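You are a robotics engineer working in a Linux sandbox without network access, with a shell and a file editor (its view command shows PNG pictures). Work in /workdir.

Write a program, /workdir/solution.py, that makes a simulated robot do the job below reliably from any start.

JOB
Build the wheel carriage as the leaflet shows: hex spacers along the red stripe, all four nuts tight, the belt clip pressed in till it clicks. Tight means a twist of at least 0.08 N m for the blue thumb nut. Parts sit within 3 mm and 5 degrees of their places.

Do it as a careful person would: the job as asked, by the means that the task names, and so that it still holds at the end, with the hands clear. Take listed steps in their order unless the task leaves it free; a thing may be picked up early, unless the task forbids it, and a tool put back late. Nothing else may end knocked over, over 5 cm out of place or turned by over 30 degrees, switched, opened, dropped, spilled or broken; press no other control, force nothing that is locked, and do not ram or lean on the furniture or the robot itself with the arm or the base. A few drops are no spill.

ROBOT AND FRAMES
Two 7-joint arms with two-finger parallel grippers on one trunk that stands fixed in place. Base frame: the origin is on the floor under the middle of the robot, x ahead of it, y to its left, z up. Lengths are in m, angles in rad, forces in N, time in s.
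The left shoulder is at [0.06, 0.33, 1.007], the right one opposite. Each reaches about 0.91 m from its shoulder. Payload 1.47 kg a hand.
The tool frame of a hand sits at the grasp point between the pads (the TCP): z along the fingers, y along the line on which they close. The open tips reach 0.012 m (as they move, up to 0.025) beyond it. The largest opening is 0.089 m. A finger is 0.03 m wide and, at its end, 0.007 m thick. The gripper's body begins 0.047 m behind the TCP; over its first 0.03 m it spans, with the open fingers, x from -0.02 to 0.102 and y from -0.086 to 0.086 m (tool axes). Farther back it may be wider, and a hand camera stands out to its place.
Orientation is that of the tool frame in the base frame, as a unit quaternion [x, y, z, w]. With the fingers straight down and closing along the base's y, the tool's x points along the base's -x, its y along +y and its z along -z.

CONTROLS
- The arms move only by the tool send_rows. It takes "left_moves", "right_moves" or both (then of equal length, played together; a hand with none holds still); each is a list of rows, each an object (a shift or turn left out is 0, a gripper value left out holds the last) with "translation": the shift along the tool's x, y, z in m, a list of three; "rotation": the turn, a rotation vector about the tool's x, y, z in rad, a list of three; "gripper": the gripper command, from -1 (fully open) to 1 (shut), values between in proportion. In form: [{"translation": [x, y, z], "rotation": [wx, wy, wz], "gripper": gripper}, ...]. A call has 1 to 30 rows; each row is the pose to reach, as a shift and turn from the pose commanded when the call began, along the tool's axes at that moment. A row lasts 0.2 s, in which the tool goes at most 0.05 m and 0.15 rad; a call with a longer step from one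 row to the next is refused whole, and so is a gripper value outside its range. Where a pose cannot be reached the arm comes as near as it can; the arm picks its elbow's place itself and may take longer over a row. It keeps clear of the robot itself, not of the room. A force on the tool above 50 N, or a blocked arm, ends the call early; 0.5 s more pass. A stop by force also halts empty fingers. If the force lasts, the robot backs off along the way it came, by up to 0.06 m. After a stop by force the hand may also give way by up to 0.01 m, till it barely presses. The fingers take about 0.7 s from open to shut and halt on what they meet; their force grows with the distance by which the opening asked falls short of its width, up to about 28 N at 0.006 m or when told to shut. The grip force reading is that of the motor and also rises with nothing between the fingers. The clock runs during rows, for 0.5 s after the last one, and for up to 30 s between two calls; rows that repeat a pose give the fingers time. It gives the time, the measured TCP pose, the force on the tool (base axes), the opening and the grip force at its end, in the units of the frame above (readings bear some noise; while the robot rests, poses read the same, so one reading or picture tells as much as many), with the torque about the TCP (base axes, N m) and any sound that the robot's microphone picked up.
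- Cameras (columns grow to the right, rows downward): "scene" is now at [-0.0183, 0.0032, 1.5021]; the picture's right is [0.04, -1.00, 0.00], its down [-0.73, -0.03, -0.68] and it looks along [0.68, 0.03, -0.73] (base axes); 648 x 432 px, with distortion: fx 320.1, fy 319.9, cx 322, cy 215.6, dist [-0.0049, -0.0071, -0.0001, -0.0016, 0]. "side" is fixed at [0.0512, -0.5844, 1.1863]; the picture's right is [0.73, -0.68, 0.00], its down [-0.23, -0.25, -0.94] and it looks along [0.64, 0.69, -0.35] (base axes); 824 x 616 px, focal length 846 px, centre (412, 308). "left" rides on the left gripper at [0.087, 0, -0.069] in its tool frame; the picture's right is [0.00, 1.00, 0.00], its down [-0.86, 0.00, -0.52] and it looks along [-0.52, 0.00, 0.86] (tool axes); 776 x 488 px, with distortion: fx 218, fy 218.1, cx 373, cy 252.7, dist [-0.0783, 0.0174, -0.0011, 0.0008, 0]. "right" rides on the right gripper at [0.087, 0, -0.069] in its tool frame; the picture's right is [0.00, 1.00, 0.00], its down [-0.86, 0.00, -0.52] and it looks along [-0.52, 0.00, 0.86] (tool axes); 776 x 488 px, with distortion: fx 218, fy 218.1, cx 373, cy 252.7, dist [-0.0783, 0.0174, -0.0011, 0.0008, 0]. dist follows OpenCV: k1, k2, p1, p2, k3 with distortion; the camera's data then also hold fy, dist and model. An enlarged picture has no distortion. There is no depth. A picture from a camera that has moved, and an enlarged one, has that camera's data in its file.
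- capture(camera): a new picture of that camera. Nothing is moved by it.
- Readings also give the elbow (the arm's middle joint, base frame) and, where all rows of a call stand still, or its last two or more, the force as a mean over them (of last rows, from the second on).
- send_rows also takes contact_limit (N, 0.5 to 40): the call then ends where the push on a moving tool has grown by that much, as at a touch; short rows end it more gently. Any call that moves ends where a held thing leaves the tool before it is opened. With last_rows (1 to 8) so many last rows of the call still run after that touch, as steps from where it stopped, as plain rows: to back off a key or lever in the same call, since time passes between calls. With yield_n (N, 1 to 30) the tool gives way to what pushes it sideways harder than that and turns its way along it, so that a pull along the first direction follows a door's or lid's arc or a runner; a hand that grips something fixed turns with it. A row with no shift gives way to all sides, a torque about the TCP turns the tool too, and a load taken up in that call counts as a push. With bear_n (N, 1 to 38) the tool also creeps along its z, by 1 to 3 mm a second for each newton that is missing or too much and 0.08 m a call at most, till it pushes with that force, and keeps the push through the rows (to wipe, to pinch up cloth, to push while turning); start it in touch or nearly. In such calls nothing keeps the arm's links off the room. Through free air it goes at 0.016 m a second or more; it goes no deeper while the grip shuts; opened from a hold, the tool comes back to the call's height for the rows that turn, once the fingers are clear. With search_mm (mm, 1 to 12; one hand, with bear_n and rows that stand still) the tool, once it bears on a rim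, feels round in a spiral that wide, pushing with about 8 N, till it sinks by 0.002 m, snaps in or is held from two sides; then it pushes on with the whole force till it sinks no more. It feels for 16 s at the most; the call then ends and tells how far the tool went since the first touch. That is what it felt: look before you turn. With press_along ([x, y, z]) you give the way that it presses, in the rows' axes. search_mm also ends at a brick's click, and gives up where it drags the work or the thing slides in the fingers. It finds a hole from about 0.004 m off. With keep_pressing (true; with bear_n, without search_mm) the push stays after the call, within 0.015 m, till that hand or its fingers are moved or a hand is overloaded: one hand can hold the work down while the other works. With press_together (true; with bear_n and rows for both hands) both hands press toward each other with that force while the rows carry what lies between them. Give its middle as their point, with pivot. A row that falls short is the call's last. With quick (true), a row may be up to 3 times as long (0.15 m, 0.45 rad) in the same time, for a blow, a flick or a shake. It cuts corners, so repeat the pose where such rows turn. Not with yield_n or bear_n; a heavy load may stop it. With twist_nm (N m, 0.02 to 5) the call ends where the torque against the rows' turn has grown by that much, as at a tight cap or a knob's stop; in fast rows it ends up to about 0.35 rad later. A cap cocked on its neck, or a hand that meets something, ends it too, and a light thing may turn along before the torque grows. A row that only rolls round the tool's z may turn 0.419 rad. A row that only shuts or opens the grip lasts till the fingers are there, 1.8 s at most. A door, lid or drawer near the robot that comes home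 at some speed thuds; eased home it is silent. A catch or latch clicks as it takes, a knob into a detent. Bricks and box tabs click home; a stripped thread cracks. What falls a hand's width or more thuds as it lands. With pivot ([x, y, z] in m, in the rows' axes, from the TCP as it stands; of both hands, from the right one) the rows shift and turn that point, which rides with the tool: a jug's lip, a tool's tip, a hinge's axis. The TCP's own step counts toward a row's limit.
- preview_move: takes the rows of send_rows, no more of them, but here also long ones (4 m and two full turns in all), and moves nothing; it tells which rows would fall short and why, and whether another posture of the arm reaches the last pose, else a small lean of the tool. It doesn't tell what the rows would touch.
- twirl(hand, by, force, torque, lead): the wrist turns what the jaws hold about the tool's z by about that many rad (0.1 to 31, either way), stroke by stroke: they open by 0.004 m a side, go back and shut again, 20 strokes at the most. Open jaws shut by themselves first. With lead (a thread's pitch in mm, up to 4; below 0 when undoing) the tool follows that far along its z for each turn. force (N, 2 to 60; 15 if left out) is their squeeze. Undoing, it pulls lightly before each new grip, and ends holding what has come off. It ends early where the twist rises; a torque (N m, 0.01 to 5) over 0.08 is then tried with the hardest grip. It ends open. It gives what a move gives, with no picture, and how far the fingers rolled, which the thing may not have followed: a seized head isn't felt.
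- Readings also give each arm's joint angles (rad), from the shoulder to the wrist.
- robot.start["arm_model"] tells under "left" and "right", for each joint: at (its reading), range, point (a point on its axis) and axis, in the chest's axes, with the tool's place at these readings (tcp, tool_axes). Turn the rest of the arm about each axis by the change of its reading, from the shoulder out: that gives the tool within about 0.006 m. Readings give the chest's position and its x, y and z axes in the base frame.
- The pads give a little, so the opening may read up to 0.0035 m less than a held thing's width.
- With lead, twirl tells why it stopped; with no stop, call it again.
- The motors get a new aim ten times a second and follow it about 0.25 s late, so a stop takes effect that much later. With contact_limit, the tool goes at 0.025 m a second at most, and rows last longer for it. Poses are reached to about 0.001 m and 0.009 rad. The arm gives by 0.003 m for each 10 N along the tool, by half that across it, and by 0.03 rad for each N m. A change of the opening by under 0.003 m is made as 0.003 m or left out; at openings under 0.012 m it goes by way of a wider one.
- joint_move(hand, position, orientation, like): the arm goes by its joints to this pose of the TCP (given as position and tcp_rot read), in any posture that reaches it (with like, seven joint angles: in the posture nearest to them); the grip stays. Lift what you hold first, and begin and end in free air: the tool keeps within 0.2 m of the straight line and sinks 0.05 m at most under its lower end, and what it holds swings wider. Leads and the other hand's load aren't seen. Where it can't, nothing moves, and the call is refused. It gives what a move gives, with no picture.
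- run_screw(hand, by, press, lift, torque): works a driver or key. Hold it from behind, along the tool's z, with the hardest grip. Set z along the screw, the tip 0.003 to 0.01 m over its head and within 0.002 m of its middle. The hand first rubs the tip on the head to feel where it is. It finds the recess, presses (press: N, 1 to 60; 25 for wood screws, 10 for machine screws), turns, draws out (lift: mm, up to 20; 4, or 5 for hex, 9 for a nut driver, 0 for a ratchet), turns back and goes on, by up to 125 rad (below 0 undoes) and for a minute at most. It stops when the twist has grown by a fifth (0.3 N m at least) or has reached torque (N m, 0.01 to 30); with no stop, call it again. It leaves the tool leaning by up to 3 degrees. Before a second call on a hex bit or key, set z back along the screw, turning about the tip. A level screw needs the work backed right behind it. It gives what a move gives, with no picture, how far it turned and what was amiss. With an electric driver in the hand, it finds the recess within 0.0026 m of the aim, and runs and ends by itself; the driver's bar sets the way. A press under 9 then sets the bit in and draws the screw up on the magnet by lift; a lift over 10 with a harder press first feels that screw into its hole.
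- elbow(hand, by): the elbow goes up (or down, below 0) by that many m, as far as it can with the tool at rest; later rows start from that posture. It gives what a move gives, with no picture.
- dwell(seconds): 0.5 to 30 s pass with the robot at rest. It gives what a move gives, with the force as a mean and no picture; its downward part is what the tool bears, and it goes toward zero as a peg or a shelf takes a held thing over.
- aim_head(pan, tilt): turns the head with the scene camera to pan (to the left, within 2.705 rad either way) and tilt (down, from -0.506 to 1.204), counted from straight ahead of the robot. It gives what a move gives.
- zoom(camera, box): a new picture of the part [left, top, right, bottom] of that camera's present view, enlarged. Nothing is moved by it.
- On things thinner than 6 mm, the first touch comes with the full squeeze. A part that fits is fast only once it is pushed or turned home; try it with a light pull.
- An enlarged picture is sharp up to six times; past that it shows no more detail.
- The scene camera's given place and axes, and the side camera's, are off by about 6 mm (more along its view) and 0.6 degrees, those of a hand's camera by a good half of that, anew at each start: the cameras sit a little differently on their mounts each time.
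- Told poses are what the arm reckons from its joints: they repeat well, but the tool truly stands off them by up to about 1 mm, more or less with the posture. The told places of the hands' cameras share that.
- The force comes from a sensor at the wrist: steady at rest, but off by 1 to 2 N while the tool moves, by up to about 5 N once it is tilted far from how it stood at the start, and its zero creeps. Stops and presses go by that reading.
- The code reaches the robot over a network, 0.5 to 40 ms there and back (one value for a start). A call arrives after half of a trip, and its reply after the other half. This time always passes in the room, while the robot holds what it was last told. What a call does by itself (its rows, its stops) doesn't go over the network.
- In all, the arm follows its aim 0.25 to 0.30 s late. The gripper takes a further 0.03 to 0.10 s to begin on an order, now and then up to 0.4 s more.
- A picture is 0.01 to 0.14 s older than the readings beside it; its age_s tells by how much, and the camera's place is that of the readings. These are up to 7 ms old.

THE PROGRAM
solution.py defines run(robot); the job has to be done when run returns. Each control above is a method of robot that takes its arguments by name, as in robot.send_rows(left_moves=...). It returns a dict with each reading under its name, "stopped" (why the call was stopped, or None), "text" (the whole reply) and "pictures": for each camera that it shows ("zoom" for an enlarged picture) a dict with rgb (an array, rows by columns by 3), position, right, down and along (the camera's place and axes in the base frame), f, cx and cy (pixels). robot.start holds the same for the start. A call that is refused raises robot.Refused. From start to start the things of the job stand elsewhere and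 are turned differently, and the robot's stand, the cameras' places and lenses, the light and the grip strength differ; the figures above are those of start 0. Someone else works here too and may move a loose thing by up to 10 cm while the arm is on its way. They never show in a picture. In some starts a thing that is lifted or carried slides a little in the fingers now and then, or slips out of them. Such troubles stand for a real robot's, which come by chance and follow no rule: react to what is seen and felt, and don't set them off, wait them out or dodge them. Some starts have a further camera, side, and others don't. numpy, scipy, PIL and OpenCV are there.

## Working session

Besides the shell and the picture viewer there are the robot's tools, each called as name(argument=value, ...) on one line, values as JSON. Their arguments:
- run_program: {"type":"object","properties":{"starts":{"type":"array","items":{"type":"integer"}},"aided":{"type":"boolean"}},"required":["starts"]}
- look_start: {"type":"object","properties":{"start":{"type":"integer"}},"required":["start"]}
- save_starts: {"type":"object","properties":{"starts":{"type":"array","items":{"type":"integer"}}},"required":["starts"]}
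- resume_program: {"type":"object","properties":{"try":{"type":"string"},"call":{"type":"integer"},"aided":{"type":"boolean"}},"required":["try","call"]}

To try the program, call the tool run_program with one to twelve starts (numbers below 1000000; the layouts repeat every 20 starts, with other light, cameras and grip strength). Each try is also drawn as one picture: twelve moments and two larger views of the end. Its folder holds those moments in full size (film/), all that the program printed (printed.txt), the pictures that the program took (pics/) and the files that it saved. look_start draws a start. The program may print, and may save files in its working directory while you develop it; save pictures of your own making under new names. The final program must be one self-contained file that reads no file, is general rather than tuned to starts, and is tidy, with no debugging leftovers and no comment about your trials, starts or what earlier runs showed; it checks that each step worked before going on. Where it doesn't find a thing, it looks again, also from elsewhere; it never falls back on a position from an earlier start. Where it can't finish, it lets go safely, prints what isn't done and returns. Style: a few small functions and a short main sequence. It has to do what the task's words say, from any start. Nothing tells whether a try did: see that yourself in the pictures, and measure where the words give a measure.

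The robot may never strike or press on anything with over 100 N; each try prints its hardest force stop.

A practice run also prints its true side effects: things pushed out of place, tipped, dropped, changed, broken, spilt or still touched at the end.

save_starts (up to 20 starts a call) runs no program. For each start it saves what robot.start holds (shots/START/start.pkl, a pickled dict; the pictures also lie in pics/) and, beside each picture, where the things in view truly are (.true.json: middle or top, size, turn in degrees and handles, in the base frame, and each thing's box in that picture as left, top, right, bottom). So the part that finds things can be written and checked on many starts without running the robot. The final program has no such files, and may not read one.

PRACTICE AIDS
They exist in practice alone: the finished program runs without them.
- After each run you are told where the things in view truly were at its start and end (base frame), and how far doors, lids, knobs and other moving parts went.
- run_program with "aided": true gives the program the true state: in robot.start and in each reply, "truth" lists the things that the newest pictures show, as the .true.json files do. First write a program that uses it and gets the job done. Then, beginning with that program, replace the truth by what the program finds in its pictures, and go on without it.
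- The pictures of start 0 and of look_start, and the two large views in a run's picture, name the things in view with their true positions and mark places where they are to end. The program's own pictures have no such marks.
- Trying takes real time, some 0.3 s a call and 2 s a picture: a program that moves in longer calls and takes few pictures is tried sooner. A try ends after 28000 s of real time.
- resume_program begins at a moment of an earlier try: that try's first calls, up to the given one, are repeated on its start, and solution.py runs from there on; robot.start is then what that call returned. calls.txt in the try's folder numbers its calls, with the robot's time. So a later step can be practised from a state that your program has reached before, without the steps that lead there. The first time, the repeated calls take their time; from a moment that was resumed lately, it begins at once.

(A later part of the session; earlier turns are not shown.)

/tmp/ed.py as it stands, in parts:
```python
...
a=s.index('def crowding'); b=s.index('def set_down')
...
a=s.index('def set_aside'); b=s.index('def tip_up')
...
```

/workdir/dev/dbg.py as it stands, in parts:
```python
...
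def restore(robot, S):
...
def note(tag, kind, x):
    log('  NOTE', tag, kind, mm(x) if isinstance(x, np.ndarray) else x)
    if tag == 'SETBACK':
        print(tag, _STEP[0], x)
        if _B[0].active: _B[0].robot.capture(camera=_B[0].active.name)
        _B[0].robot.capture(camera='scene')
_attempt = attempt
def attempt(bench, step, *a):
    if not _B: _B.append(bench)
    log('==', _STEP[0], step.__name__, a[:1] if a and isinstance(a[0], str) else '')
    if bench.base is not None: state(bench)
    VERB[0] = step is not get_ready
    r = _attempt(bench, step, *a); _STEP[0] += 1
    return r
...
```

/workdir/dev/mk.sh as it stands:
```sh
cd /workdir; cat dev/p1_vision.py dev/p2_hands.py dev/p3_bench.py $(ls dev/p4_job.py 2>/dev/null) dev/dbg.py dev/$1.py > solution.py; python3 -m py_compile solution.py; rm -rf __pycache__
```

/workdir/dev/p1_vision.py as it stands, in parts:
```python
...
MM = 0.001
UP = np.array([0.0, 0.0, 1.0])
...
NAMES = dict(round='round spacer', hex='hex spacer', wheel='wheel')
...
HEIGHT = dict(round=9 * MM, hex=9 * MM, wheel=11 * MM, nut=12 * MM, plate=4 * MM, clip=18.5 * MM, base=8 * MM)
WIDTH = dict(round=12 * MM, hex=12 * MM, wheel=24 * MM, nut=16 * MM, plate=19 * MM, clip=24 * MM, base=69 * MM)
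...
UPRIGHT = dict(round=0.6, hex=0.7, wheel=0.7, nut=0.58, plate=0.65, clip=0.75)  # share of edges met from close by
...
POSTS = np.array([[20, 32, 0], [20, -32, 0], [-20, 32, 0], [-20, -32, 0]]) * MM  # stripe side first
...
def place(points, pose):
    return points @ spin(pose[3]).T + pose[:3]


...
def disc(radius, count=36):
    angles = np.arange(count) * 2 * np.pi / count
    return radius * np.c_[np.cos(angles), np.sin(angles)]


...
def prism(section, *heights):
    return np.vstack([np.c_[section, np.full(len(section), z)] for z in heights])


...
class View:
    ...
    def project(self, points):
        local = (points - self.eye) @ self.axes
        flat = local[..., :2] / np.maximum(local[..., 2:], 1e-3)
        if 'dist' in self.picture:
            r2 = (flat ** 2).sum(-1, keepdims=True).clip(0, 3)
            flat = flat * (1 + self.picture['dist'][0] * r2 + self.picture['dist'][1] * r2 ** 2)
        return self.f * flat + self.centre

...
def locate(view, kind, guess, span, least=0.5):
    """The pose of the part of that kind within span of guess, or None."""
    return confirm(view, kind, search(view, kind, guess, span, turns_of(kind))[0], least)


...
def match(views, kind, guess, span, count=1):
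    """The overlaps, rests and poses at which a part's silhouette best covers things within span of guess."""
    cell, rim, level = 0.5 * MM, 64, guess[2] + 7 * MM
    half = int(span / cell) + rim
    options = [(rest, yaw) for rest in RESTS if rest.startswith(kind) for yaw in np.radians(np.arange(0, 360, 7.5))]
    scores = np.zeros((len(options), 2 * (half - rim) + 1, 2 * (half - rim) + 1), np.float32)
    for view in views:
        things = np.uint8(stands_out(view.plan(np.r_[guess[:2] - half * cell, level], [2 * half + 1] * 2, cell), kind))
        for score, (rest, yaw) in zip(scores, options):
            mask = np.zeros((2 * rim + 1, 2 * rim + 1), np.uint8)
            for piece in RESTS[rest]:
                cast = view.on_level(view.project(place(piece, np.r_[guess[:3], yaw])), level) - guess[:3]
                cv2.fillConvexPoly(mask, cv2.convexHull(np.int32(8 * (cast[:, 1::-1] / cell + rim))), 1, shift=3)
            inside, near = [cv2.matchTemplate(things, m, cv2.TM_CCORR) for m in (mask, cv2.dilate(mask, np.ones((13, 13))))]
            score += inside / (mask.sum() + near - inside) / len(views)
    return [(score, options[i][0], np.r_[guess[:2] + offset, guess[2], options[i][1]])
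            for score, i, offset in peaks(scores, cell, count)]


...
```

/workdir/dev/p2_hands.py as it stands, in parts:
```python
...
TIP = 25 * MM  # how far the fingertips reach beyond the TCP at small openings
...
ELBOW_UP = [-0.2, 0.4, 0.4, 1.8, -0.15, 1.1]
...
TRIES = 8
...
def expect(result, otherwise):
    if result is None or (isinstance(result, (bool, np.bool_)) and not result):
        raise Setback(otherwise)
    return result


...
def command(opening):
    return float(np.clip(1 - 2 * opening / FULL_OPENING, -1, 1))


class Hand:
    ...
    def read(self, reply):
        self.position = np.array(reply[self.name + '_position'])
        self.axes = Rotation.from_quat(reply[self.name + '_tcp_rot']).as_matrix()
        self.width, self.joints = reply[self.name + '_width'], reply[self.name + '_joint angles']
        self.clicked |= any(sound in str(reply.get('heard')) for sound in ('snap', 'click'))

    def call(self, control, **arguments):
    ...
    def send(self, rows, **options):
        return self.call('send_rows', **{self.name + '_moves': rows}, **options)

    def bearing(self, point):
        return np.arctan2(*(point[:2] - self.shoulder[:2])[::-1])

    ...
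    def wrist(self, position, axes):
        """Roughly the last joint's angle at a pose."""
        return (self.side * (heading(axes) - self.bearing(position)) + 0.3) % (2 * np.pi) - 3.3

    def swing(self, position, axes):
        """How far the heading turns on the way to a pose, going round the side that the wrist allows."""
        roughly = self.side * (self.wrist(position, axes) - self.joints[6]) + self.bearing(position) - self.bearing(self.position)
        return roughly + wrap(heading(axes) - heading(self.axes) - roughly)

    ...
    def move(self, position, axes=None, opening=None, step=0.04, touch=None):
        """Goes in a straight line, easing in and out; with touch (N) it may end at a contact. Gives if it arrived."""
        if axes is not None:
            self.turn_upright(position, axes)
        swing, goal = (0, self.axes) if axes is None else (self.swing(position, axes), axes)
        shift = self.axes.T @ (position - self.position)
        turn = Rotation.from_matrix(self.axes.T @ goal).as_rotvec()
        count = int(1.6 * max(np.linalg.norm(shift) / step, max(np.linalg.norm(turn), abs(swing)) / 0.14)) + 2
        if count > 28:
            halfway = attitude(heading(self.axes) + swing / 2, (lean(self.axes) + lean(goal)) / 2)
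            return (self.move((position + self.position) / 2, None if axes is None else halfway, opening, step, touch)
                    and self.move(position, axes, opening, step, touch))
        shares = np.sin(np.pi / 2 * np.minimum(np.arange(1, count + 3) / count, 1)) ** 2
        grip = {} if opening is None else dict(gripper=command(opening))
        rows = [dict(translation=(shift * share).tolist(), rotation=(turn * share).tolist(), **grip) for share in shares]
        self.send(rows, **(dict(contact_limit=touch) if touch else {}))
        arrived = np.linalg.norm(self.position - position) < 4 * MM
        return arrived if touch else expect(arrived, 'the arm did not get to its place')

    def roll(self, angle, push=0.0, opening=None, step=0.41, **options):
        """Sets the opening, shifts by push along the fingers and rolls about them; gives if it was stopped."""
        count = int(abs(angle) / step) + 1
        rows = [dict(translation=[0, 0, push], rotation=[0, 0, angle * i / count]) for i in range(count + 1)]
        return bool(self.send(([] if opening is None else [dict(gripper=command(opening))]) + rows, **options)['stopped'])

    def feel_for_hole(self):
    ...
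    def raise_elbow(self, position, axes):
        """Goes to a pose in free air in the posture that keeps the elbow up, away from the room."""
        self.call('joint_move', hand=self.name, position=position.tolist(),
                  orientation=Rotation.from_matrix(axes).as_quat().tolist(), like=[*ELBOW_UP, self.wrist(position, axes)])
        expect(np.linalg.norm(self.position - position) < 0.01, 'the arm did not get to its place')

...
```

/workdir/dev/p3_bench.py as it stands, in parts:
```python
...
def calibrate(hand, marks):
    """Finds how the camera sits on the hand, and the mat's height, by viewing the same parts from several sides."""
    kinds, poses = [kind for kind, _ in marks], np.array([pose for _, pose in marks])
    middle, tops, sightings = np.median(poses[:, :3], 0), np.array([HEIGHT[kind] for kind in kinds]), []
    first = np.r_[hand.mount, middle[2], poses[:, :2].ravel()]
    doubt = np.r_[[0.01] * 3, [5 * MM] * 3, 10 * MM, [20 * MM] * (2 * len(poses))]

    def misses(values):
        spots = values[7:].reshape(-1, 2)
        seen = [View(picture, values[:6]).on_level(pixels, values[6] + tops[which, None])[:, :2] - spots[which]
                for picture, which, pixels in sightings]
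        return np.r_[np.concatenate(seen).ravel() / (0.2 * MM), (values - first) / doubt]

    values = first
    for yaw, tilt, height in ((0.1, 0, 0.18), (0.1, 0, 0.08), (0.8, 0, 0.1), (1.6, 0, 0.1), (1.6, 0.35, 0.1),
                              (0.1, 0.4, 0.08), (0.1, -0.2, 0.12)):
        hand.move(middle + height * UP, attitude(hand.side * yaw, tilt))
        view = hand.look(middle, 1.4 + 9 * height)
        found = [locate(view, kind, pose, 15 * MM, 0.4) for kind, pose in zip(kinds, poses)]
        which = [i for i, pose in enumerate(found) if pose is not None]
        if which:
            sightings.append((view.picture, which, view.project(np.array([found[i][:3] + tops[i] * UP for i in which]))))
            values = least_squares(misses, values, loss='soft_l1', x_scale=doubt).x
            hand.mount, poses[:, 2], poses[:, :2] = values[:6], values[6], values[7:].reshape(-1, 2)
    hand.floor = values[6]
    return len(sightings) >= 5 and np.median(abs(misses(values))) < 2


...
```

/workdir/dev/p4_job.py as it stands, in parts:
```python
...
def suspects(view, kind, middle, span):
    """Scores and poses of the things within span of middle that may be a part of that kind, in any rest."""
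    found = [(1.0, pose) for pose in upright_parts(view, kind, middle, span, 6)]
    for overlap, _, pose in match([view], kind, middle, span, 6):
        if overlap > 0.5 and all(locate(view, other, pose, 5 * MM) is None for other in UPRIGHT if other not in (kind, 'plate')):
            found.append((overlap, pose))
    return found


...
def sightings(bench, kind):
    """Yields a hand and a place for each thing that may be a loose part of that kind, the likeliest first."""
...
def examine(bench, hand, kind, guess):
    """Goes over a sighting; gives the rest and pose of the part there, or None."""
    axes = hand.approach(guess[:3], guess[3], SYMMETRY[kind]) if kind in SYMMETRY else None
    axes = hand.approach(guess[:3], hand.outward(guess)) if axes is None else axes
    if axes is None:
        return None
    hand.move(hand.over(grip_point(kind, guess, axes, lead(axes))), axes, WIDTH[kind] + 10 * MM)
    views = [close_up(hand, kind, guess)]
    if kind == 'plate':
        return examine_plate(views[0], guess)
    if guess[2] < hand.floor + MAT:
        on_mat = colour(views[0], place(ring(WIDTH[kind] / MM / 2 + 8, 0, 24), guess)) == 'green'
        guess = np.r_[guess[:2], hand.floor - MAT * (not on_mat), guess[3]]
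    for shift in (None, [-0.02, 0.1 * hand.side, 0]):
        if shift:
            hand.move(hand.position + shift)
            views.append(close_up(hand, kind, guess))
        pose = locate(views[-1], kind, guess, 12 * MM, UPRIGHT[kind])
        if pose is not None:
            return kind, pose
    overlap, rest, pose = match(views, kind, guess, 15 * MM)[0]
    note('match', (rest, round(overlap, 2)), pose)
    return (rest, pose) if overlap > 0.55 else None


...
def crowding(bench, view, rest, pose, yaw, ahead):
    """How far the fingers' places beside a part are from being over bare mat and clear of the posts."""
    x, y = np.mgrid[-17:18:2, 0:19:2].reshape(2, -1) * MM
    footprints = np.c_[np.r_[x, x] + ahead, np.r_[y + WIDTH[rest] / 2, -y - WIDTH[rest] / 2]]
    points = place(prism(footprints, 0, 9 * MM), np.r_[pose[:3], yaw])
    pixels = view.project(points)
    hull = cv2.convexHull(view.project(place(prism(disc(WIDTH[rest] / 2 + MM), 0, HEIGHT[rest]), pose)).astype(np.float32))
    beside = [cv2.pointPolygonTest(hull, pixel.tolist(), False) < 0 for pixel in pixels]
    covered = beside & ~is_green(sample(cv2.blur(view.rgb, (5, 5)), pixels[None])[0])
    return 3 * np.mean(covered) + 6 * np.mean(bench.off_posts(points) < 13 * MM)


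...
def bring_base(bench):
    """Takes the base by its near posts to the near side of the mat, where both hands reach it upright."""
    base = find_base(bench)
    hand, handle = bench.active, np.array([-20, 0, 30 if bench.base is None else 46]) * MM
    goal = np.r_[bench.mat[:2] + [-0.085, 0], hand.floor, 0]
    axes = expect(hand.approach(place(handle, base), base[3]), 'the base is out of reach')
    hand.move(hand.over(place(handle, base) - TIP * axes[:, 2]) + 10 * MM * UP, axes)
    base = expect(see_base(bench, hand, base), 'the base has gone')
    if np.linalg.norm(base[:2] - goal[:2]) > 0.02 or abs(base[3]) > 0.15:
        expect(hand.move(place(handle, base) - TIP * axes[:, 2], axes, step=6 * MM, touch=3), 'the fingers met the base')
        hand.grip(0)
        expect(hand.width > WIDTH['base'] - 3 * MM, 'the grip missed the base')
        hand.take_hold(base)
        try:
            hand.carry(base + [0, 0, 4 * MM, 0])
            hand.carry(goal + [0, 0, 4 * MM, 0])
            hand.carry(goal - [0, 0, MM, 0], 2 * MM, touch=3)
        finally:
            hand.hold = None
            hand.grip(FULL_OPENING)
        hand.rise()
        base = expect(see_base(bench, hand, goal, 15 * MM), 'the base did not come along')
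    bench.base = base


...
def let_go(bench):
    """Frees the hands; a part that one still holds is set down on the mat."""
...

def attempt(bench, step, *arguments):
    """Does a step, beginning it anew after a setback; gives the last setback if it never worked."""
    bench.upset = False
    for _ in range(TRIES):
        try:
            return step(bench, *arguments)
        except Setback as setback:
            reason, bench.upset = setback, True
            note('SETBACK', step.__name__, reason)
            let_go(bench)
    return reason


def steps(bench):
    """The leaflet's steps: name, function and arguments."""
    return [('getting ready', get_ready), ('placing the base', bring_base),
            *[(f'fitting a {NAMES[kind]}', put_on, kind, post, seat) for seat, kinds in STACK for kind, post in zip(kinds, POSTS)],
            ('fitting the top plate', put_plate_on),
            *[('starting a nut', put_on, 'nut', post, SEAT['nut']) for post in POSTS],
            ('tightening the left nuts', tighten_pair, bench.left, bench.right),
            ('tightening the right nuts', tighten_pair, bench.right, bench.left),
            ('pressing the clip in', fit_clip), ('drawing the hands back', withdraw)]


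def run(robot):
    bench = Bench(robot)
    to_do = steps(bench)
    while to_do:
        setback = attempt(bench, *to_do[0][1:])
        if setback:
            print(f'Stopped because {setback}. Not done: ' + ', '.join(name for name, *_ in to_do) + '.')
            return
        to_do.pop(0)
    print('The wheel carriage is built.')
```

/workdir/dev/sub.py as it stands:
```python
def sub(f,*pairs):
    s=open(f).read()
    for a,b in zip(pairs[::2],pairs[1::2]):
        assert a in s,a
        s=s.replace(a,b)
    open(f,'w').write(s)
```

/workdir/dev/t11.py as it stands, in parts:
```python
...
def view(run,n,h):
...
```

View /workdir/runs/027_start18/film.png

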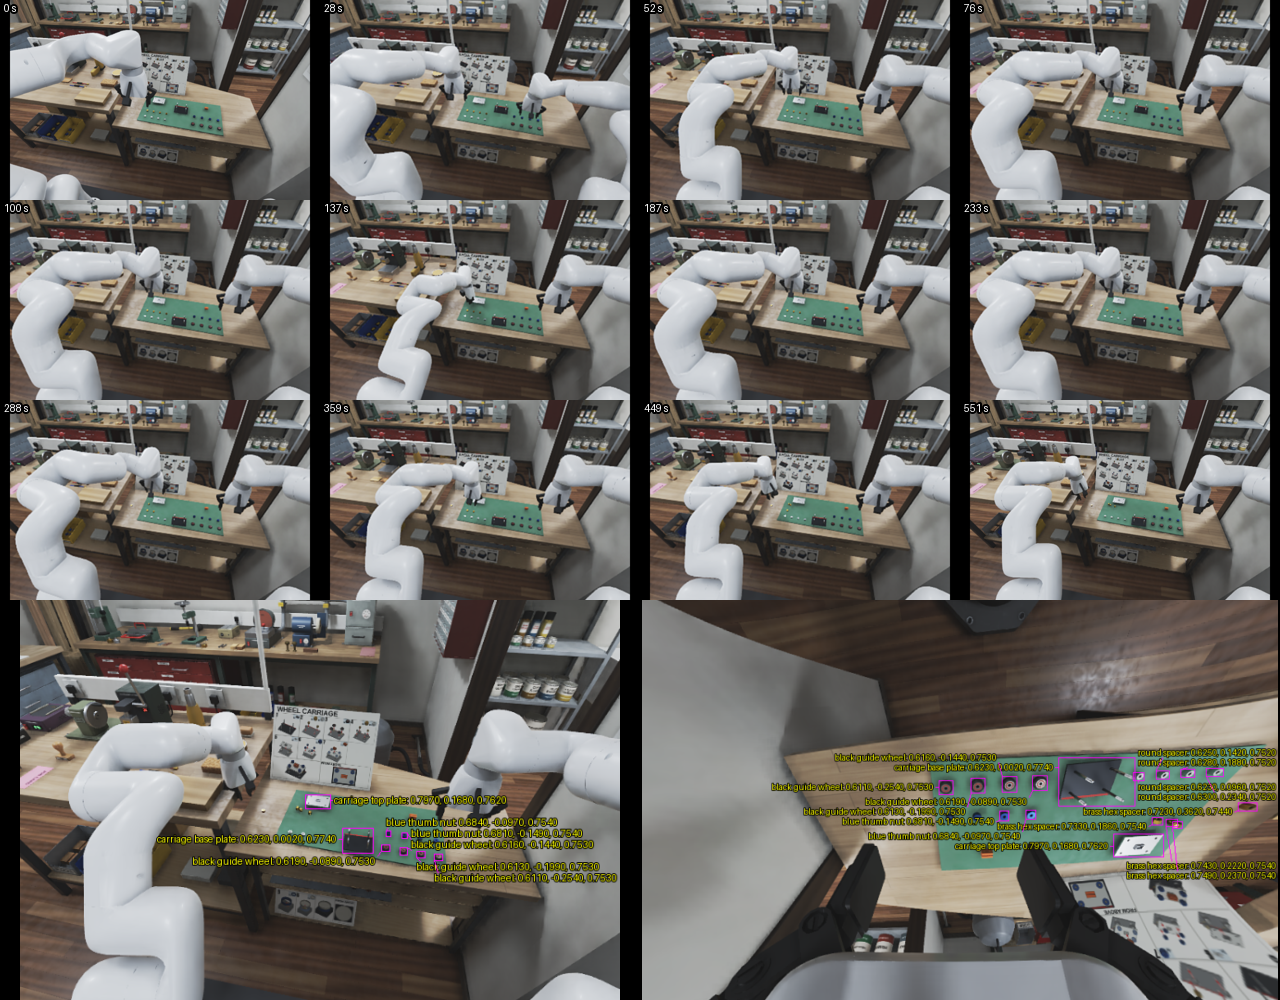

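```bash
cd /workdir; python3 - <<'E'
import sys; sys.path.insert(0,'dev')
from sub import sub
sub('dev/p4_job.py',
"""    for shift in (None, [-0.02, 0.1 * hand.side, 0]):
        if shift:
            hand.move(hand.position + shift)
""",
"""    aside = hand.side if abs(guess[1] - bench.mat[1]) < 0.16 else -hand.side
    for shift in (None, [-0.02, 0.1 * aside, 0]):
        if shift:
            hand.move(hand.position + shift)
""",
"""def attempt(bench, step, *arguments):
    \"\"\"Does a step, beginning it anew after a setback; gives the last setback if it never worked.\"\"\"
    bench.upset = False
    for _ in range(TRIES):
        try:
            return step(bench, *arguments)
        except Setback as setback:
            reason, bench.upset = setback, True
            note('SETBACK', step.__name__, reason)
            let_go(bench)
    return reason
""",
"""def attempt(bench, name, step, *arguments):
    \"\"\"Does a step, beginning it anew after a setback; gives if it worked.\"\"\"
    bench.upset = False
    for _ in range(TRIES):
        try:
            step(bench, *arguments)
            return True
        except (Setback, bench.robot.Refused, ValueError, cv2.error) as setback:
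            print(f'Setback in {name}: {setback}.')
            note('SETBACK', name, setback)
            bench.upset = True
            let_go(bench)
    return False
""",
"""    while to_do:
        setback = attempt(bench, *to_do[0][1:])
        if setback:
            print(f'Stopped because {setback}. Not done: ' + ', '.join(name for name, *_ in to_do) + '.')
            return
        to_do.pop(0)
    print('The wheel carriage is built.')
""",
"""    while to_do and attempt(bench, *to_do[0]):
        to_do.pop(0)
    print('Not done: ' + ', '.join(name for name, *_ in to_do) + '.' if to_do else 'The wheel carriage is built.')
""")
sub('dev/dbg.py',
"""def attempt(bench, step, *a):
    if not _B""", """def attempt(bench, step, *a):
    name = step if isinstance(step, str) else step.__name__
    if isinstance(step, str): step, a = a[0], a[1:]
    if not _B""",
"r = _attempt(bench, step, *a)", "r = _attempt(bench, name, step, *a)",
"        print(tag, _STEP[0], x)\n", "")
E
cat dev/cont.py; cat dev/res.sh; head -c 1500 runs/024_start17/calls.txt; echo; cat > dev/final.sh <<'E'
cd /workdir; cat dev/p1_vision.py dev/p2_hands.py dev/p3_bench.py dev/p4_job.py | grep -v "^ *note(" > solution.py; python3 -m py_compile solution.py; rm -rf __pycache__
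E
sh dev/final.sh; awk 'length>120{print FILENAME": "FNR": "length}' dev/p[1-4]*.py; python3 - <<'E'
import ast,re
s=open('/workdir/solution.py').read()
t=ast.parse(s)
names=set()
for n in ast.walk(t):
    if isinstance(n,(ast.FunctionDef,ast.ClassDef)): names.add(n.name)
for n in t.body:
    if isinstance(n,ast.Assign):
        for x in ast.walk(n.targets[0]):
            if isinstance(x,ast.Name): names.add(x.id)
print([n for n in names if len(re.findall(r'\b'+n+r'\b',s))<2])
E
```

```text
@guard
def run(robot):
    robot, b = restore(robot, S)
    for s in steps(b)[_STEP[0]:]:
        r = attempt(b, *s[1:])
        if r: return print('GAVE UP', s[0], r)
    print('done')
# usage: res.sh exp run call  -> builds solution.py with S = last STATE logged at or before call
cd /workdir; sh dev/mk.sh $1; python3 - <<P >> solution.py
S=None
for l in open('runs/$2/log.txt'):
    w=l.split()
    if w and w[0].isdigit() and int(w[0])>$3: break
    if l.startswith('STATE'): S=l[6:]
print('\nS =',S)
P
1 1.6 s send_rows
2 2.9 s send_rows
3 4.2 s send_rows
4 6.4 s send_rows
5 10.4 s joint_move
6 13.1 s joint_move
7 15.2 s send_rows
8 15.2 s zoom
9 15.7 s zoom
10 17.9 s send_rows
11 17.9 s zoom
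12 20.3 s send_rows
13 20.3 s zoom
14 23.5 s send_rows
15 23.5 s zoom
16 26.9 s send_rows
17 26.9 s zoom
18 29.1 s send_rows
19 29.1 s zoom
20 34.2 s send_rows
21 34.2 s zoom
22 37.0 s send_rows
23 37.0 s zoom
24 39.7 s send_rows
25 41.8 s send_rows
26 41.8 s zoom
27 42.1 s zoom
28 44.6 s send_rows
29 44.7 s zoom
30 47.0 s send_rows
31 47.0 s zoom
32 50.4 s send_rows
33 50.4 s zoom
34 54.0 s send_rows
35 54.0 s zoom
36 56.5 s send_rows
37 56.5 s zoom
38 61.6 s send_rows
39 61.6 s zoom
40 64.6 s send_rows
41 64.6 s zoom
42 67.3 s send_rows
43 67.3 s zoom
44 70.3 s send_rows
45 70.3 s zoom
46 74.6 s send_rows
47 76.2 s send_rows
48 77.6 s send_rows
49 81.1 s send_rows
50 82.9 s send_rows
51 84.1 s send_rows
52 86.2 s send_rows
53 86.2 s zoom
54 89.3 s send_rows
55 89.3 s zoom
56 89.9 s zoom
57 92.3 s send_rows
58 92.3 s zoom
59 92.4 s zoom
60 93.8 s send_rows
61 99.0 s send_rows
62 99.9 s send_rows
63 99.9 s zoom
64 102.7 s send_rows
65 105.5 s send_rows
66 105.5 s zoom
67 105.5 s zoom
68 107.4 s send_rows
69 112.6 s send_rows
70 113.5 s send_rows
71 116.2 s send_rows
72 116.2 s zoom
73 119.0 s send_rows
74 119.0 s zoom
75 119.8 s zoom
76 119.8 s zoom
77 122.2 s send_rows
78 122.2 s zoom
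79 122.3 s zoom
80 123.7 s send_rows
81 128.9 s send_rows
82 130.0 s send_rows
83 130.0 s zoom
84 132
dev/p1_vision.py: 310: 124
dev/p2_hands.py: 98: 130
dev/p2_hands.py: 121: 121
dev/p2_hands.py: 130: 122
dev/p2_hands.py: 138: 122
dev/p3_bench.py: 26: 121
dev/p4_job.py: 17: 129
dev/p4_job.py: 111: 123
dev/p4_job.py: 269: 121
dev/p4_job.py: 487: 131
[]
```

```bash
cd /workdir; python3 - <<'E'
import sys; sys.path.insert(0,'dev')
from sub import sub
sub('dev/p1_vision.py',
"""            inside, near = [cv2.matchTemplate(things, m, cv2.TM_CCORR) for m in (mask, cv2.dilate(mask, np.ones((13, 13))))]
""",
"""            inside = cv2.matchTemplate(things, mask, cv2.TM_CCORR)
            near = cv2.matchTemplate(things, cv2.dilate(mask, np.ones((13, 13))), cv2.TM_CCORR)
""")
sub('dev/p2_hands.py',
"""        roughly = self.side * (self.wrist(position, axes) - self.joints[6]) + self.bearing(position) - self.bearing(self.position)
""",
"""        by_shoulder = self.bearing(position) - self.bearing(self.position)
        roughly = by_shoulder + self.side * (self.wrist(position, axes) - self.joints[6])
""",
"""        rows = [dict(translation=(shift * share).tolist(), rotation=(turn * share).tolist(), **grip) for share in shares]
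""",
"""        rows = [dict(translation=(shift * s).tolist(), rotation=(turn * s).tolist(), **grip) for s in shares]
""",
"""        return bool(self.send(([] if opening is None else [dict(gripper=command(opening))]) + rows, **options)['stopped'])
""",
"""        grip = [] if opening is None else [dict(gripper=command(opening))]
        return bool(self.send(grip + rows, **options)['stopped'])
""",
"""        self.call('joint_move', hand=self.name, position=position.tolist(),
                  orientation=Rotation.from_matrix(axes).as_quat().tolist(), like=[*ELBOW_UP, self.wrist(position, axes)])
""",
"""        self.call('joint_move', hand=self.name, like=[*ELBOW_UP, self.wrist(position, axes)],
                  position=position.tolist(), orientation=Rotation.from_matrix(axes).as_quat().tolist())
""")
sub('dev/p3_bench.py',
"""            sightings.append((view.picture, which, view.project(np.array([found[i][:3] + tops[i] * UP for i in which]))))
""",
"""            pixels = view.project(np.array([found[i][:3] + tops[i] * UP for i in which]))
            shots.append((view.picture, which, pixels))
""",
"middle, tops, sightings =", "middle, tops, shots =",
"for picture, which, pixels in sightings]", "for picture, which, pixels in shots]",
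"len(sightings) >= 5", "len(shots) >= 5")
sub('dev/p4_job.py',
"""    for overlap, _, pose in match([view], kind, middle, span, 6):
        if overlap > 0.5 and all(locate(view, other, pose, 5 * MM) is None for other in UPRIGHT if other not in (kind, 'plate')):
""",
"""    others = [other for other in UPRIGHT if other not in (kind, 'plate')]
    for overlap, _, pose in match([view], kind, middle, span, 6):
        if overlap > 0.5 and all(locate(view, other, pose, 5 * MM) is None for other in others):
""",
"""    hull = cv2.convexHull(view.project(place(prism(disc(WIDTH[rest] / 2 + MM), 0, HEIGHT[rest]), pose)).astype(np.float32))
""",
"""    body = place(prism(disc(WIDTH[rest] / 2 + MM), 0, HEIGHT[rest]), pose)
    hull = cv2.convexHull(view.project(body).astype(np.float32))
""",
"""        expect(hand.move(place(handle, base) - TIP * axes[:, 2], axes, step=6 * MM, touch=3), 'the fingers met the base')
""",
"""        point = place(handle, base) - TIP * axes[:, 2]
        expect(hand.move(point, axes, step=6 * MM, touch=3), 'the fingers met the base')
""",
"""            *[(f'fitting a {NAMES[kind]}', put_on, kind, post, seat) for seat, kinds in STACK for kind, post in zip(kinds, POSTS)],
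""",
"""            *[(f'fitting a {NAMES[kind]}', put_on, kind, post, seat)
              for seat, kinds in STACK for kind, post in zip(kinds, POSTS)],
""")
E
cat > dev/cont.py <<'E'
@guard
def run(robot):
    robot, b = restore(robot, S)
    for s in steps(b)[_STEP[0]:]:
        if not attempt(b, *s): return print('GAVE UP', s[0])
    print('done')
E
awk 'length>120{print FILENAME": "FNR": "length}' dev/p[1-4]*.py; sh dev/mk.sh full
```

```text
(no output)
```

run_program(starts=[21,22,23,24,25,26,27,28])

```text
start 21: the program ran to its end; ended at 948 s after 499 calls; force stops 0; side effects: none; picture: runs/028_start21/film.png
truly, at the start (base frame, m): carriage base plate middle [0.729, -0.015, 0.774], turned -91.0 degrees; round spacer middle [0.617, 0.082, 0.752], turned -91.0 degrees; round spacer middle [0.619, 0.174, 0.752], turned -91.0 degrees; black guide wheel middle [0.617, -0.103, 0.753], turned -91.0 degrees; round spacer middle [0.618, 0.128, 0.752], turned -91.0 degrees; round spacer middle [0.62, 0.22, 0.752], turned -91.0 degrees; black guide wheel middle [0.616, -0.158, 0.753], turned -91.0 degrees; brass hex spacer middle [0.672, 0.081, 0.752], turned -91.0 degrees; brass hex spacer middle [0.674, 0.173, 0.752], turned -91.0 degrees; black guide wheel middle [0.615, -0.213, 0.753], turned -91.0 degrees; brass hex spacer middle [0.673, 0.127, 0.752], turned -91.0 degrees; brass hex spacer middle [0.675, 0.219, 0.752], turned -91.0 degrees; black guide wheel middle [0.613, -0.268, 0.753], turned -91.0 degrees; carriage top plate middle [0.788, 0.158, 0.762], turned -91.0 degrees; blue thumb nut middle [0.682, -0.109, 0.754], turned -91.0 degrees; blue thumb nut middle [0.681, -0.161, 0.754], turned -91.0 degrees
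truly, at the end (base frame, m): carriage base plate middle [0.639, -0.001, 0.774], turned -115.0 degrees; round spacer middle [0.607, -0.022, 0.76], turned 177.0 degrees; round spacer middle [0.619, 0.174, 0.752], turned -91.0 degrees; black guide wheel middle [0.643, -0.038, 0.772], turned -29.0 degrees; round spacer middle [0.725, 0.219, 0.752], turned -82.0 degrees; round spacer middle [0.62, 0.22, 0.752], turned -91.0 degrees; black guide wheel middle [0.61, -0.191, 0.759], turned -93.0 degrees; brass hex spacer middle [0.722, 0.178, 0.752], turned -151.0 degrees; brass hex spacer middle [0.675, 0.173, 0.752], turned -89.0 degrees; black guide wheel middle [0.643, -0.038, 0.761], turned -119.0 degrees; brass hex spacer middle [0.646, 0.198, 0.752], turned 108.0 degrees; brass hex spacer middle [0.675, 0.219, 0.752], turned -91.0 degrees; black guide wheel middle [0.614, -0.268, 0.753], turned -91.0 degrees; carriage top plate middle [0.788, 0.158, 0.762], turned -91.0 degrees; blue thumb nut middle [0.682, -0.109, 0.754], turned -91.0 degrees; blue thumb nut middle [0.681, -0.161, 0.754], turned -91.0 degrees
Setback in fitting a round spacer: the round shifted in the grip.
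Setback in fitting a round spacer: the round shifted in the grip.
Setback in fitting a round spacer: the round shifted in the grip.
Setback in fitting a wheel: the wheel is not in its place.
Setback in fitting a wheel: the wheel is not in its place.
Setback in fitting a wheel: the wheel is not in its place.
Setback in fitting a wheel: the arm did not get to its place.
Setback in fitting a wheel: the grip missed the base.
Setback in fitting a wheel: the grip missed the base.
Setback in fitting a wheel: the grip missed the base.
Setback in fitting a wheel: the grip missed the base.
Setback in fitting a wheel: the grip missed the base.
Setback in fitting a wheel: the grip missed the base.
Not done: fitting a wheel, fitting a wheel, fitting a wheel, fitting a hex spacer, fitting a hex spacer, fitting a round spacer, fitting a round spacer, fitting the top plate, starting a nut, starting a nut, starting a nut, starting a nut, tightening the left nuts, tightening the right nuts, pressing the clip in, drawing the hands back.

start 22: the program ran to its end; ended at 1156 s after 589 calls; force stops 0; side effects: none; picture: runs/028_start22/film.png
truly, at the start (base frame, m): carriage base plate middle [0.741, -0.002, 0.774], turned -91.0 degrees; round spacer middle [0.627, 0.094, 0.752], turned -91.0 degrees; round spacer middle [0.628, 0.186, 0.752], turned -91.0 degrees; black guide wheel middle [0.63, -0.091, 0.753], turned -91.0 degrees; round spacer middle [0.627, 0.14, 0.752], turned -91.0 degrees; round spacer middle [0.628, 0.232, 0.752], turned -91.0 degrees; black guide wheel middle [0.63, -0.146, 0.753], turned -91.0 degrees; brass hex spacer middle [0.682, 0.094, 0.752], turned -91.0 degrees; brass hex spacer middle [0.683, 0.186, 0.752],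 turned -91.0 degrees; black guide wheel middle [0.629, -0.201, 0.753], turned -91.0 degrees; brass hex spacer middle [0.682, 0.14, 0.752], turned -91.0 degrees; brass hex spacer middle [0.683, 0.232, 0.752], turned -91.0 degrees; black guide wheel middle [0.629, -0.256, 0.753], turned -91.0 degrees; carriage top plate middle [0.798, 0.173, 0.762], turned -91.0 degrees; blue thumb nut middle [0.695, -0.096, 0.754], turned -91.0 degrees; blue thumb nut middle [0.695, -0.148, 0.754], turned -91.0 degrees
truly, at the end (base frame, m): carriage base plate middle [0.626, -0.004, 0.774], turned -88.0 degrees; round spacer middle [0.605, 0.028, 0.76], turned -71.0 degrees; round spacer middle [0.605, 0.028, 0.78], turned -96.0 degrees; black guide wheel middle [0.645, 0.029, 0.77], turned -108.0 degrees; round spacer middle [0.607, -0.036, 0.76], turned -75.0 degrees; round spacer middle [0.607, -0.036, 0.78], turned -83.0 degrees; black guide wheel middle [0.647, -0.035, 0.77], turned -100.0 degrees; brass hex spacer middle [0.645, 0.029, 0.76], turned -89.0 degrees; brass hex spacer middle [0.645, 0.029, 0.78], turned -93.0 degrees; black guide wheel middle [0.605, 0.028, 0.77], turned -96.0 degrees; brass hex spacer middle [0.647, -0.035, 0.76], turned -87.0 degrees; brass hex spacer middle [0.647, -0.035, 0.78], turned -101.0 degrees; black guide wheel middle [0.607, -0.036, 0.77], turned -1.0 degrees; carriage top plate middle [0.626, -0.004, 0.79], turned -89.0 degrees; blue thumb nut middle [0.645, 0.029, 0.796], turned -112.0 degrees; blue thumb nut middle [0.647, -0.035, 0.796], turned -102.0 degrees
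Setback in fitting the top plate: the arm did not get to its place.
The wheel carriage is built.

start 23: the program ran to its end; ended at 1153 s after 598 calls; force stops 0; side effects: none; picture: runs/028_start23/film.png
truly, at the start (base frame, m): carriage base plate middle [0.738, -0.002, 0.774], turned -91.0 degrees; round spacer middle [0.624, 0.095, 0.752], turned -91.0 degrees; round spacer middle [0.625, 0.187, 0.752], turned -91.0 degrees; black guide wheel middle [0.626, -0.09, 0.753], turned -91.0 degrees; round spacer middle [0.625, 0.141, 0.752], turned -91.0 degrees; round spacer middle [0.626, 0.233, 0.752], turned -91.0 degrees; black guide wheel middle [0.626, -0.145, 0.753], turned -91.0 degrees; brass hex spacer middle [0.679, 0.094, 0.752], turned -91.0 degrees; brass hex spacer middle [0.68, 0.186, 0.752], turned -91.0 degrees; black guide wheel middle [0.625, -0.2, 0.753], turned -91.0 degrees; brass hex spacer middle [0.68, 0.14, 0.752], turned -91.0 degrees; brass hex spacer middle [0.681, 0.232, 0.752], turned -91.0 degrees; black guide wheel middle [0.624, -0.255, 0.753], turned -91.0 degrees; carriage top plate middle [0.795, 0.172, 0.762], turned -91.0 degrees; blue thumb nut middle [0.691, -0.096, 0.754], turned -91.0 degrees; blue thumb nut middle [0.691, -0.148, 0.754], turned -91.0 degrees
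truly, at the end (base frame, m): carriage base plate middle [0.636, 0.004, 0.774], turned -100.0 degrees; round spacer middle [0.622, 0.039, 0.76], turned -84.0 degrees; round spacer middle [0.622, 0.038, 0.78], turned -90.0 degrees; black guide wheel middle [0.661, 0.032, 0.77], turned -118.0 degrees; round spacer middle [0.61, -0.024, 0.76], turned -89.0 degrees; round spacer middle [0.61, -0.024, 0.78], turned -98.0 degrees; black guide wheel middle [0.65, -0.031, 0.77], turned -118.0 degrees; brass hex spacer middle [0.661, 0.032, 0.76], turned -99.0 degrees; brass hex spacer middle [0.661, 0.032, 0.78], turned -96.0 degrees; black guide wheel middle [0.622, 0.038, 0.77], turned -110.0 degrees; brass hex spacer middle [0.65, -0.031, 0.76], turned -103.0 degrees; brass hex spacer middle [0.65, -0.031, 0.78], turned -96.0 degrees; black guide wheel middle [0.61, -0.024, 0.77], turned -17.0 degrees; carriage top plate middle [0.636, 0.003, 0.79], turned -101.0 degrees; blue thumb nut middle [0.661, 0.031, 0.796], turned -118.0 degrees; blue thumb nut middle [0.65, -0.032, 0.796], turned -112.0 degrees
Setback in fitting a hex spacer: the hex is not in its place.
Setback in fitting a hex spacer: the arm did not get to its place.
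The wheel carriage is built.

start 24: the program ran to its end; ended at 1257 s after 624 calls; force stops 0; side effects: none; picture: runs/028_start24/film.png
truly, at the start (base frame, m): carriage base plate middle [0.75, 0.01, 0.774], turned -90.0 degrees; round spacer middle [0.635, 0.105, 0.752], turned -90.0 degrees; round spacer middle [0.635, 0.197, 0.752], turned -90.0 degrees; black guide wheel middle [0.64, -0.08, 0.753], turned -90.0 degrees; round spacer middle [0.635, 0.151, 0.752], turned -90.0 degrees; round spacer middle [0.635, 0.243, 0.752], turned -90.0 degrees; black guide wheel middle [0.64, -0.135, 0.753], turned -90.0 degrees; brass hex spacer middle [0.69, 0.105, 0.752], turned -90.0 degrees; brass hex spacer middle [0.69, 0.197, 0.752], turned -90.0 degrees; black guide wheel middle [0.64, -0.19, 0.753], turned -90.0 degrees; brass hex spacer middle [0.69, 0.151, 0.752], turned -90.0 degrees; brass hex spacer middle [0.69, 0.243, 0.752], turned -90.0 degrees; black guide wheel middle [0.64, -0.245, 0.753], turned -90.0 degrees; carriage top plate middle [0.805, 0.185, 0.762], turned -90.0 degrees; blue thumb nut middle [0.705, -0.085, 0.754], turned -90.0 degrees; blue thumb nut middle [0.705, -0.137, 0.754], turned -90.0 degrees
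truly, at the end (base frame, m): carriage base plate middle [0.649, 0.023, 0.774], turned -99.0 degrees; round spacer middle [0.634, 0.058, 0.76], turned -80.0 degrees; round spacer middle [0.634, 0.058, 0.78], turned -76.0 degrees; black guide wheel middle [0.673, 0.052, 0.77], turned -134.0 degrees; round spacer middle [0.624, -0.005, 0.76], turned -91.0 degrees; round spacer middle [0.624, -0.005, 0.78], turned -108.0 degrees; black guide wheel middle [0.663, -0.011, 0.77], turned -108.0 degrees; brass hex spacer middle [0.673, 0.052, 0.76], turned -103.0 degrees; brass hex spacer middle [0.673, 0.052, 0.78], turned -106.0 degrees; black guide wheel middle [0.634, 0.058, 0.77], turned -104.0 degrees; brass hex spacer middle [0.663, -0.011, 0.76], turned -88.0 degrees; brass hex spacer middle [0.664, -0.012, 0.78], turned -105.0 degrees; black guide wheel middle [0.624, -0.005, 0.77], turned -18.0 degrees; carriage top plate middle [0.649, 0.023, 0.79], turned -99.0 degrees; blue thumb nut middle [0.673, 0.051, 0.796], turned -119.0 degrees; blue thumb nut middle [0.663, -0.012, 0.796], turned -115.0 degrees
Setback in fitting a hex spacer: the hex is not in its place.
Setback in fitting a wheel: the arm did not get to its place.
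Setback in fitting a hex spacer: the arm did not get to its place.
Setback in fitting a round spacer: the arm did not get to its place.
Setback in fitting the top plate: the plate is not in its place.
Setback in pressing the clip in: the clip is not in its place.
The wheel carriage is built.

start 25: the program ran to its end; ended at 1214 s after 627 calls; force stops 0; side effects: none; picture: runs/028_start25/film.png
truly, at the start (base frame, m): carriage base plate middle [0.733, -0.015, 0.774], turned -91.0 degrees; round spacer middle [0.619, 0.081, 0.752], turned -91.0 degrees; round spacer middle [0.62, 0.173, 0.752], turned -91.0 degrees; black guide wheel middle [0.622, -0.104, 0.753], turned -91.0 degrees; round spacer middle [0.619, 0.127, 0.752], turned -91.0 degrees; round spacer middle [0.62, 0.219, 0.752], turned -91.0 degrees; black guide wheel middle [0.621, -0.159, 0.753], turned -91.0 degrees; brass hex spacer middle [0.674, 0.081, 0.752], turned -91.0 degrees; brass hex spacer middle [0.675, 0.173, 0.752], turned -91.0 degrees; black guide wheel middle [0.62, -0.214, 0.753], turned -91.0 degrees; brass hex spacer middle [0.674, 0.127, 0.752], turned -91.0 degrees; brass hex spacer middle [0.675, 0.219, 0.752], turned -91.0 degrees; black guide wheel middle [0.62, -0.269, 0.753], turned -91.0 degrees; carriage top plate middle [0.79, 0.159, 0.762], turned -91.0 degrees; blue thumb nut middle [0.687, -0.109, 0.754], turned -91.0 degrees; blue thumb nut middle [0.686, -0.161, 0.754], turned -91.0 degrees
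truly, at the end (base frame, m): carriage base plate middle [0.628, -0.005, 0.774], turned -100.0 degrees; round spacer middle [0.614, 0.031, 0.76], turned -82.0 degrees; round spacer middle [0.614, 0.031, 0.78], turned -90.0 degrees; black guide wheel middle [0.654, 0.024, 0.77], turned -118.0 degrees; round spacer middle [0.603, -0.033, 0.76], turned -86.0 degrees; round spacer middle [0.603, -0.033, 0.78], turned -92.0 degrees; black guide wheel middle [0.642, -0.039, 0.77], turned -113.0 degrees; brass hex spacer middle [0.654, 0.024, 0.76], turned -100.0 degrees; brass hex spacer middle [0.654, 0.023, 0.78], turned -103.0 degrees; black guide wheel middle [0.614, 0.031, 0.77], turned -108.0 degrees; brass hex spacer middle [0.642, -0.04, 0.76], turned -100.0 degrees; brass hex spacer middle [0.642, -0.04, 0.78], turned -100.0 degrees; black guide wheel middle [0.603, -0.033, 0.77], turned -10.0 degrees; carriage top plate middle [0.629, -0.004, 0.79], turned -100.0 degrees; blue thumb nut middle [0.654, 0.023, 0.796], turned -112.0 degrees; blue thumb nut middle [0.642, -0.04, 0.796], turned -110.0 degrees
Setback in fitting a hex spacer: the arm did not get to its place.
Setback in starting a nut: the nut is not in its place.
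Setback in tightening the left nuts: a nut is not on its post.
The wheel carriage is built.

start 26: the program ran to its end; ended at 693 s after 421 calls; force stops 0; side effects: none; picture: runs/028_start26/film.png
truly, at the start (base frame, m): carriage base plate middle [0.747, 0.015, 0.774], turned -89.0 degrees; round spacer middle [0.631, 0.109, 0.752], turned -89.0 degrees; round spacer middle [0.63, 0.201, 0.752], turned -89.0 degrees; black guide wheel middle [0.638, -0.076, 0.753], turned -89.0 degrees; round spacer middle [0.63, 0.155, 0.752], turned -89.0 degrees; round spacer middle [0.629, 0.247, 0.752], turned -89.0 degrees; black guide wheel middle [0.639, -0.131, 0.753], turned -89.0 degrees; brass hex spacer middle [0.686, 0.11, 0.752], turned -89.0 degrees; brass hex spacer middle [0.685, 0.202, 0.752], turned -89.0 degrees; black guide wheel middle [0.64, -0.186, 0.753], turned -89.0 degrees; brass hex spacer middle [0.685, 0.156, 0.752], turned -89.0 degrees; brass hex spacer middle [0.684, 0.248, 0.752], turned -89.0 degrees; black guide wheel middle [0.64, -0.241, 0.753], turned -89.0 degrees; carriage top plate middle [0.8, 0.191, 0.762], turned -89.0 degrees; blue thumb nut middle [0.703, -0.08, 0.754], turned -89.0 degrees; blue thumb nut middle [0.704, -0.132, 0.754], turned -89.0 degrees
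truly, at the end (base frame, m): carriage base plate middle [0.631, 0.014, 0.774], turned -93.0 degrees; round spacer middle [0.613, 0.046, 0.76], turned -76.0 degrees; round spacer middle [0.616, 0.139, 0.752], turned -109.0 degrees; black guide wheel middle [0.652, 0.044, 0.77], turned -112.0 degrees; round spacer middle [0.61, -0.018, 0.76], turned -79.0 degrees; round spacer middle [0.629, 0.247, 0.752], turned -89.0 degrees; black guide wheel middle [0.65, -0.019, 0.77], turned -158.0 degrees; brass hex spacer middle [0.653, 0.044, 0.76], turned -93.0 degrees; brass hex spacer middle [0.653, 0.044, 0.78], turned -95.0 degrees; black guide wheel middle [0.613, 0.046, 0.77], turned -100.0 degrees; brass hex spacer middle [0.65, -0.019, 0.76], turned -95.0 degrees; brass hex spacer middle [0.65, -0.019, 0.78], turned -152.0 degrees; black guide wheel middle [0.61, -0.018, 0.77], turned -4.0 degrees; carriage top plate middle [0.8, 0.191, 0.762], turned -89.0 degrees; blue thumb nut middle [0.703, -0.08, 0.754], turned -89.0 degrees; blue thumb nut middle [0.704, -0.132, 0.754], turned -89.0 degrees
Setback in fitting a round spacer: the grip missed the round.
Setback in fitting a round spacer: the fingers met something beside the round on its side.
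Setback in fitting a round spacer: the grip missed the round on its side.
Setback in fitting a round spacer: the fingers met something beside the round on its side.
Setback in fitting a round spacer: the grip missed the round on its side.
Setback in fitting a round spacer: the fingers met something beside the round on its side.
Setback in fitting a round spacer: the fingers met something beside the round on its side.
Setback in fitting a round spacer: the fingers met something beside the round on its side.
Not done: fitting a round spacer, fitting a round spacer, fitting the top plate, starting a nut, starting a nut, starting a nut, starting a nut, tightening the left nuts, tightening the right nuts, pressing the clip in, drawing the hands back.

start 27: the program ran to its end; ended at 1301 s after 670 calls; force stops 0; side effects: none; picture: runs/028_start27/film.png
truly, at the start (base frame, m): carriage base plate middle [0.736, 0.006, 0.774], turned -94.0 degrees; round spacer middle [0.627, 0.108, 0.752], turned -94.0 degrees; round spacer middle [0.634, 0.2, 0.752], turned -94.0 degrees; black guide wheel middle [0.62, -0.077, 0.753], turned -94.0 degrees; round spacer middle [0.63, 0.154, 0.752], turned -94.0 degrees; round spacer middle [0.637, 0.246, 0.752], turned -94.0 degrees; black guide wheel middle [0.616, -0.131, 0.753], turned -94.0 degrees; brass hex spacer middle [0.682, 0.105, 0.752], turned -94.0 degrees; brass hex spacer middle [0.688, 0.197, 0.752], turned -94.0 degrees; black guide wheel middle [0.613, -0.186, 0.753], turned -94.0 degrees; brass hex spacer middle [0.685, 0.151, 0.752], turned -94.0 degrees; brass hex spacer middle [0.691, 0.242, 0.752], turned -94.0 degrees; black guide wheel middle [0.609, -0.241, 0.753],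 turned -94.0 degrees; carriage top plate middle [0.802, 0.177, 0.762], turned -94.0 degrees; blue thumb nut middle [0.684, -0.086, 0.754], turned -94.0 degrees; blue thumb nut middle [0.681, -0.138, 0.754], turned -94.0 degrees
truly, at the end (base frame, m): carriage base plate middle [0.625, 0.017, 0.774], turned -100.0 degrees; round spacer middle [0.61, 0.052, 0.76], turned -86.0 degrees; round spacer middle [0.61, 0.052, 0.78], turned -93.0 degrees; black guide wheel middle [0.65, 0.046, 0.77], turned -121.0 degrees; round spacer middle [0.6, -0.011, 0.76], turned -90.0 degrees; round spacer middle [0.6, -0.011, 0.78], turned -102.0 degrees; black guide wheel middle [0.639, -0.018, 0.77], turned -118.0 degrees; brass hex spacer middle [0.65, 0.046, 0.76], turned -99.0 degrees; brass hex spacer middle [0.65, 0.045, 0.78], turned -94.0 degrees; black guide wheel middle [0.61, 0.052, 0.77], turned -112.0 degrees; brass hex spacer middle [0.64, -0.018, 0.76], turned -97.0 degrees; brass hex spacer middle [0.639, -0.017, 0.78], turned -97.0 degrees; black guide wheel middle [0.599, -0.011, 0.77], turned -44.0 degrees; carriage top plate middle [0.626, 0.018, 0.79], turned -100.0 degrees; blue thumb nut middle [0.65, 0.045, 0.796], turned -120.0 degrees; blue thumb nut middle [0.639, -0.018, 0.796], turned -118.0 degrees
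Setback in fitting a wheel: a part slipped out of the fingers.
Setback in fitting a hex spacer: a part slipped out of the fingers.
Setback in starting a nut: the nut is not in its place.
Setback in tightening the right nuts: a nut is not tight.
Setback in pressing the clip in: the clip is not in its place.
The wheel carriage is built.

start 28: the program ran to its end; ended at 1234 s after 618 calls; force stops 0; side effects: none; picture: runs/028_start28/film.png
truly, at the start (base frame, m): carriage base plate middle [0.743, 0.008, 0.774], turned -92.0 degrees; round spacer middle [0.631, 0.108, 0.752], turned -92.0 degrees; round spacer middle [0.635, 0.2, 0.752], turned -92.0 degrees; black guide wheel middle [0.629, -0.077, 0.753], turned -92.0 degrees; round spacer middle [0.633, 0.154, 0.752], turned -92.0 degrees; round spacer middle [0.637, 0.246, 0.752], turned -92.0 degrees; black guide wheel middle [0.627, -0.132, 0.753], turned -92.0 degrees; brass hex spacer middle [0.686, 0.105, 0.752], turned -92.0 degrees; brass hex spacer middle [0.69, 0.197, 0.752], turned -92.0 degrees; black guide wheel middle [0.625, -0.187, 0.753], turned -92.0 degrees; brass hex spacer middle [0.688, 0.151, 0.752], turned -92.0 degrees; brass hex spacer middle [0.692, 0.243, 0.752], turned -92.0 degrees; black guide wheel middle [0.623, -0.242, 0.753], turned -92.0 degrees; carriage top plate middle [0.804, 0.181, 0.762], turned -92.0 degrees; blue thumb nut middle [0.694, -0.085, 0.754], turned -92.0 degrees; blue thumb nut middle [0.692, -0.137, 0.754], turned -92.0 degrees
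truly, at the end (base frame, m): carriage base plate middle [0.611, 0.009, 0.774], turned -106.0 degrees; round spacer middle [0.6, 0.045, 0.76], turned -83.0 degrees; round spacer middle [0.6, 0.045, 0.78], turned -97.0 degrees; black guide wheel middle [0.639, 0.035, 0.77], turned -113.0 degrees; round spacer middle [0.583, -0.016, 0.76], turned -94.0 degrees; round spacer middle [0.583, -0.016, 0.78], turned -105.0 degrees; black guide wheel middle [0.622, -0.027, 0.77], turned -121.0 degrees; brass hex spacer middle [0.639, 0.035, 0.76], turned -106.0 degrees; brass hex spacer middle [0.639, 0.034, 0.78], turned -106.0 degrees; black guide wheel middle [0.6, 0.045, 0.77], turned -105.0 degrees; brass hex spacer middle [0.622, -0.027, 0.76], turned -104.0 degrees; brass hex spacer middle [0.622, -0.027, 0.78], turned -106.0 degrees; black guide wheel middle [0.583, -0.016, 0.77], turned -21.0 degrees; carriage top plate middle [0.61, 0.01, 0.79], turned -105.0 degrees; blue thumb nut middle [0.638, 0.035, 0.796], turned -123.0 degrees; blue thumb nut middle [0.621, -0.027, 0.796], turned -117.0 degrees
Setback in fitting a wheel: the wheel is not in its place.
Setback in fitting the top plate: the grip missed the plate askew.
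Setback in pressing the clip in: the arm did not get to its place.
The wheel carriage is built.
```

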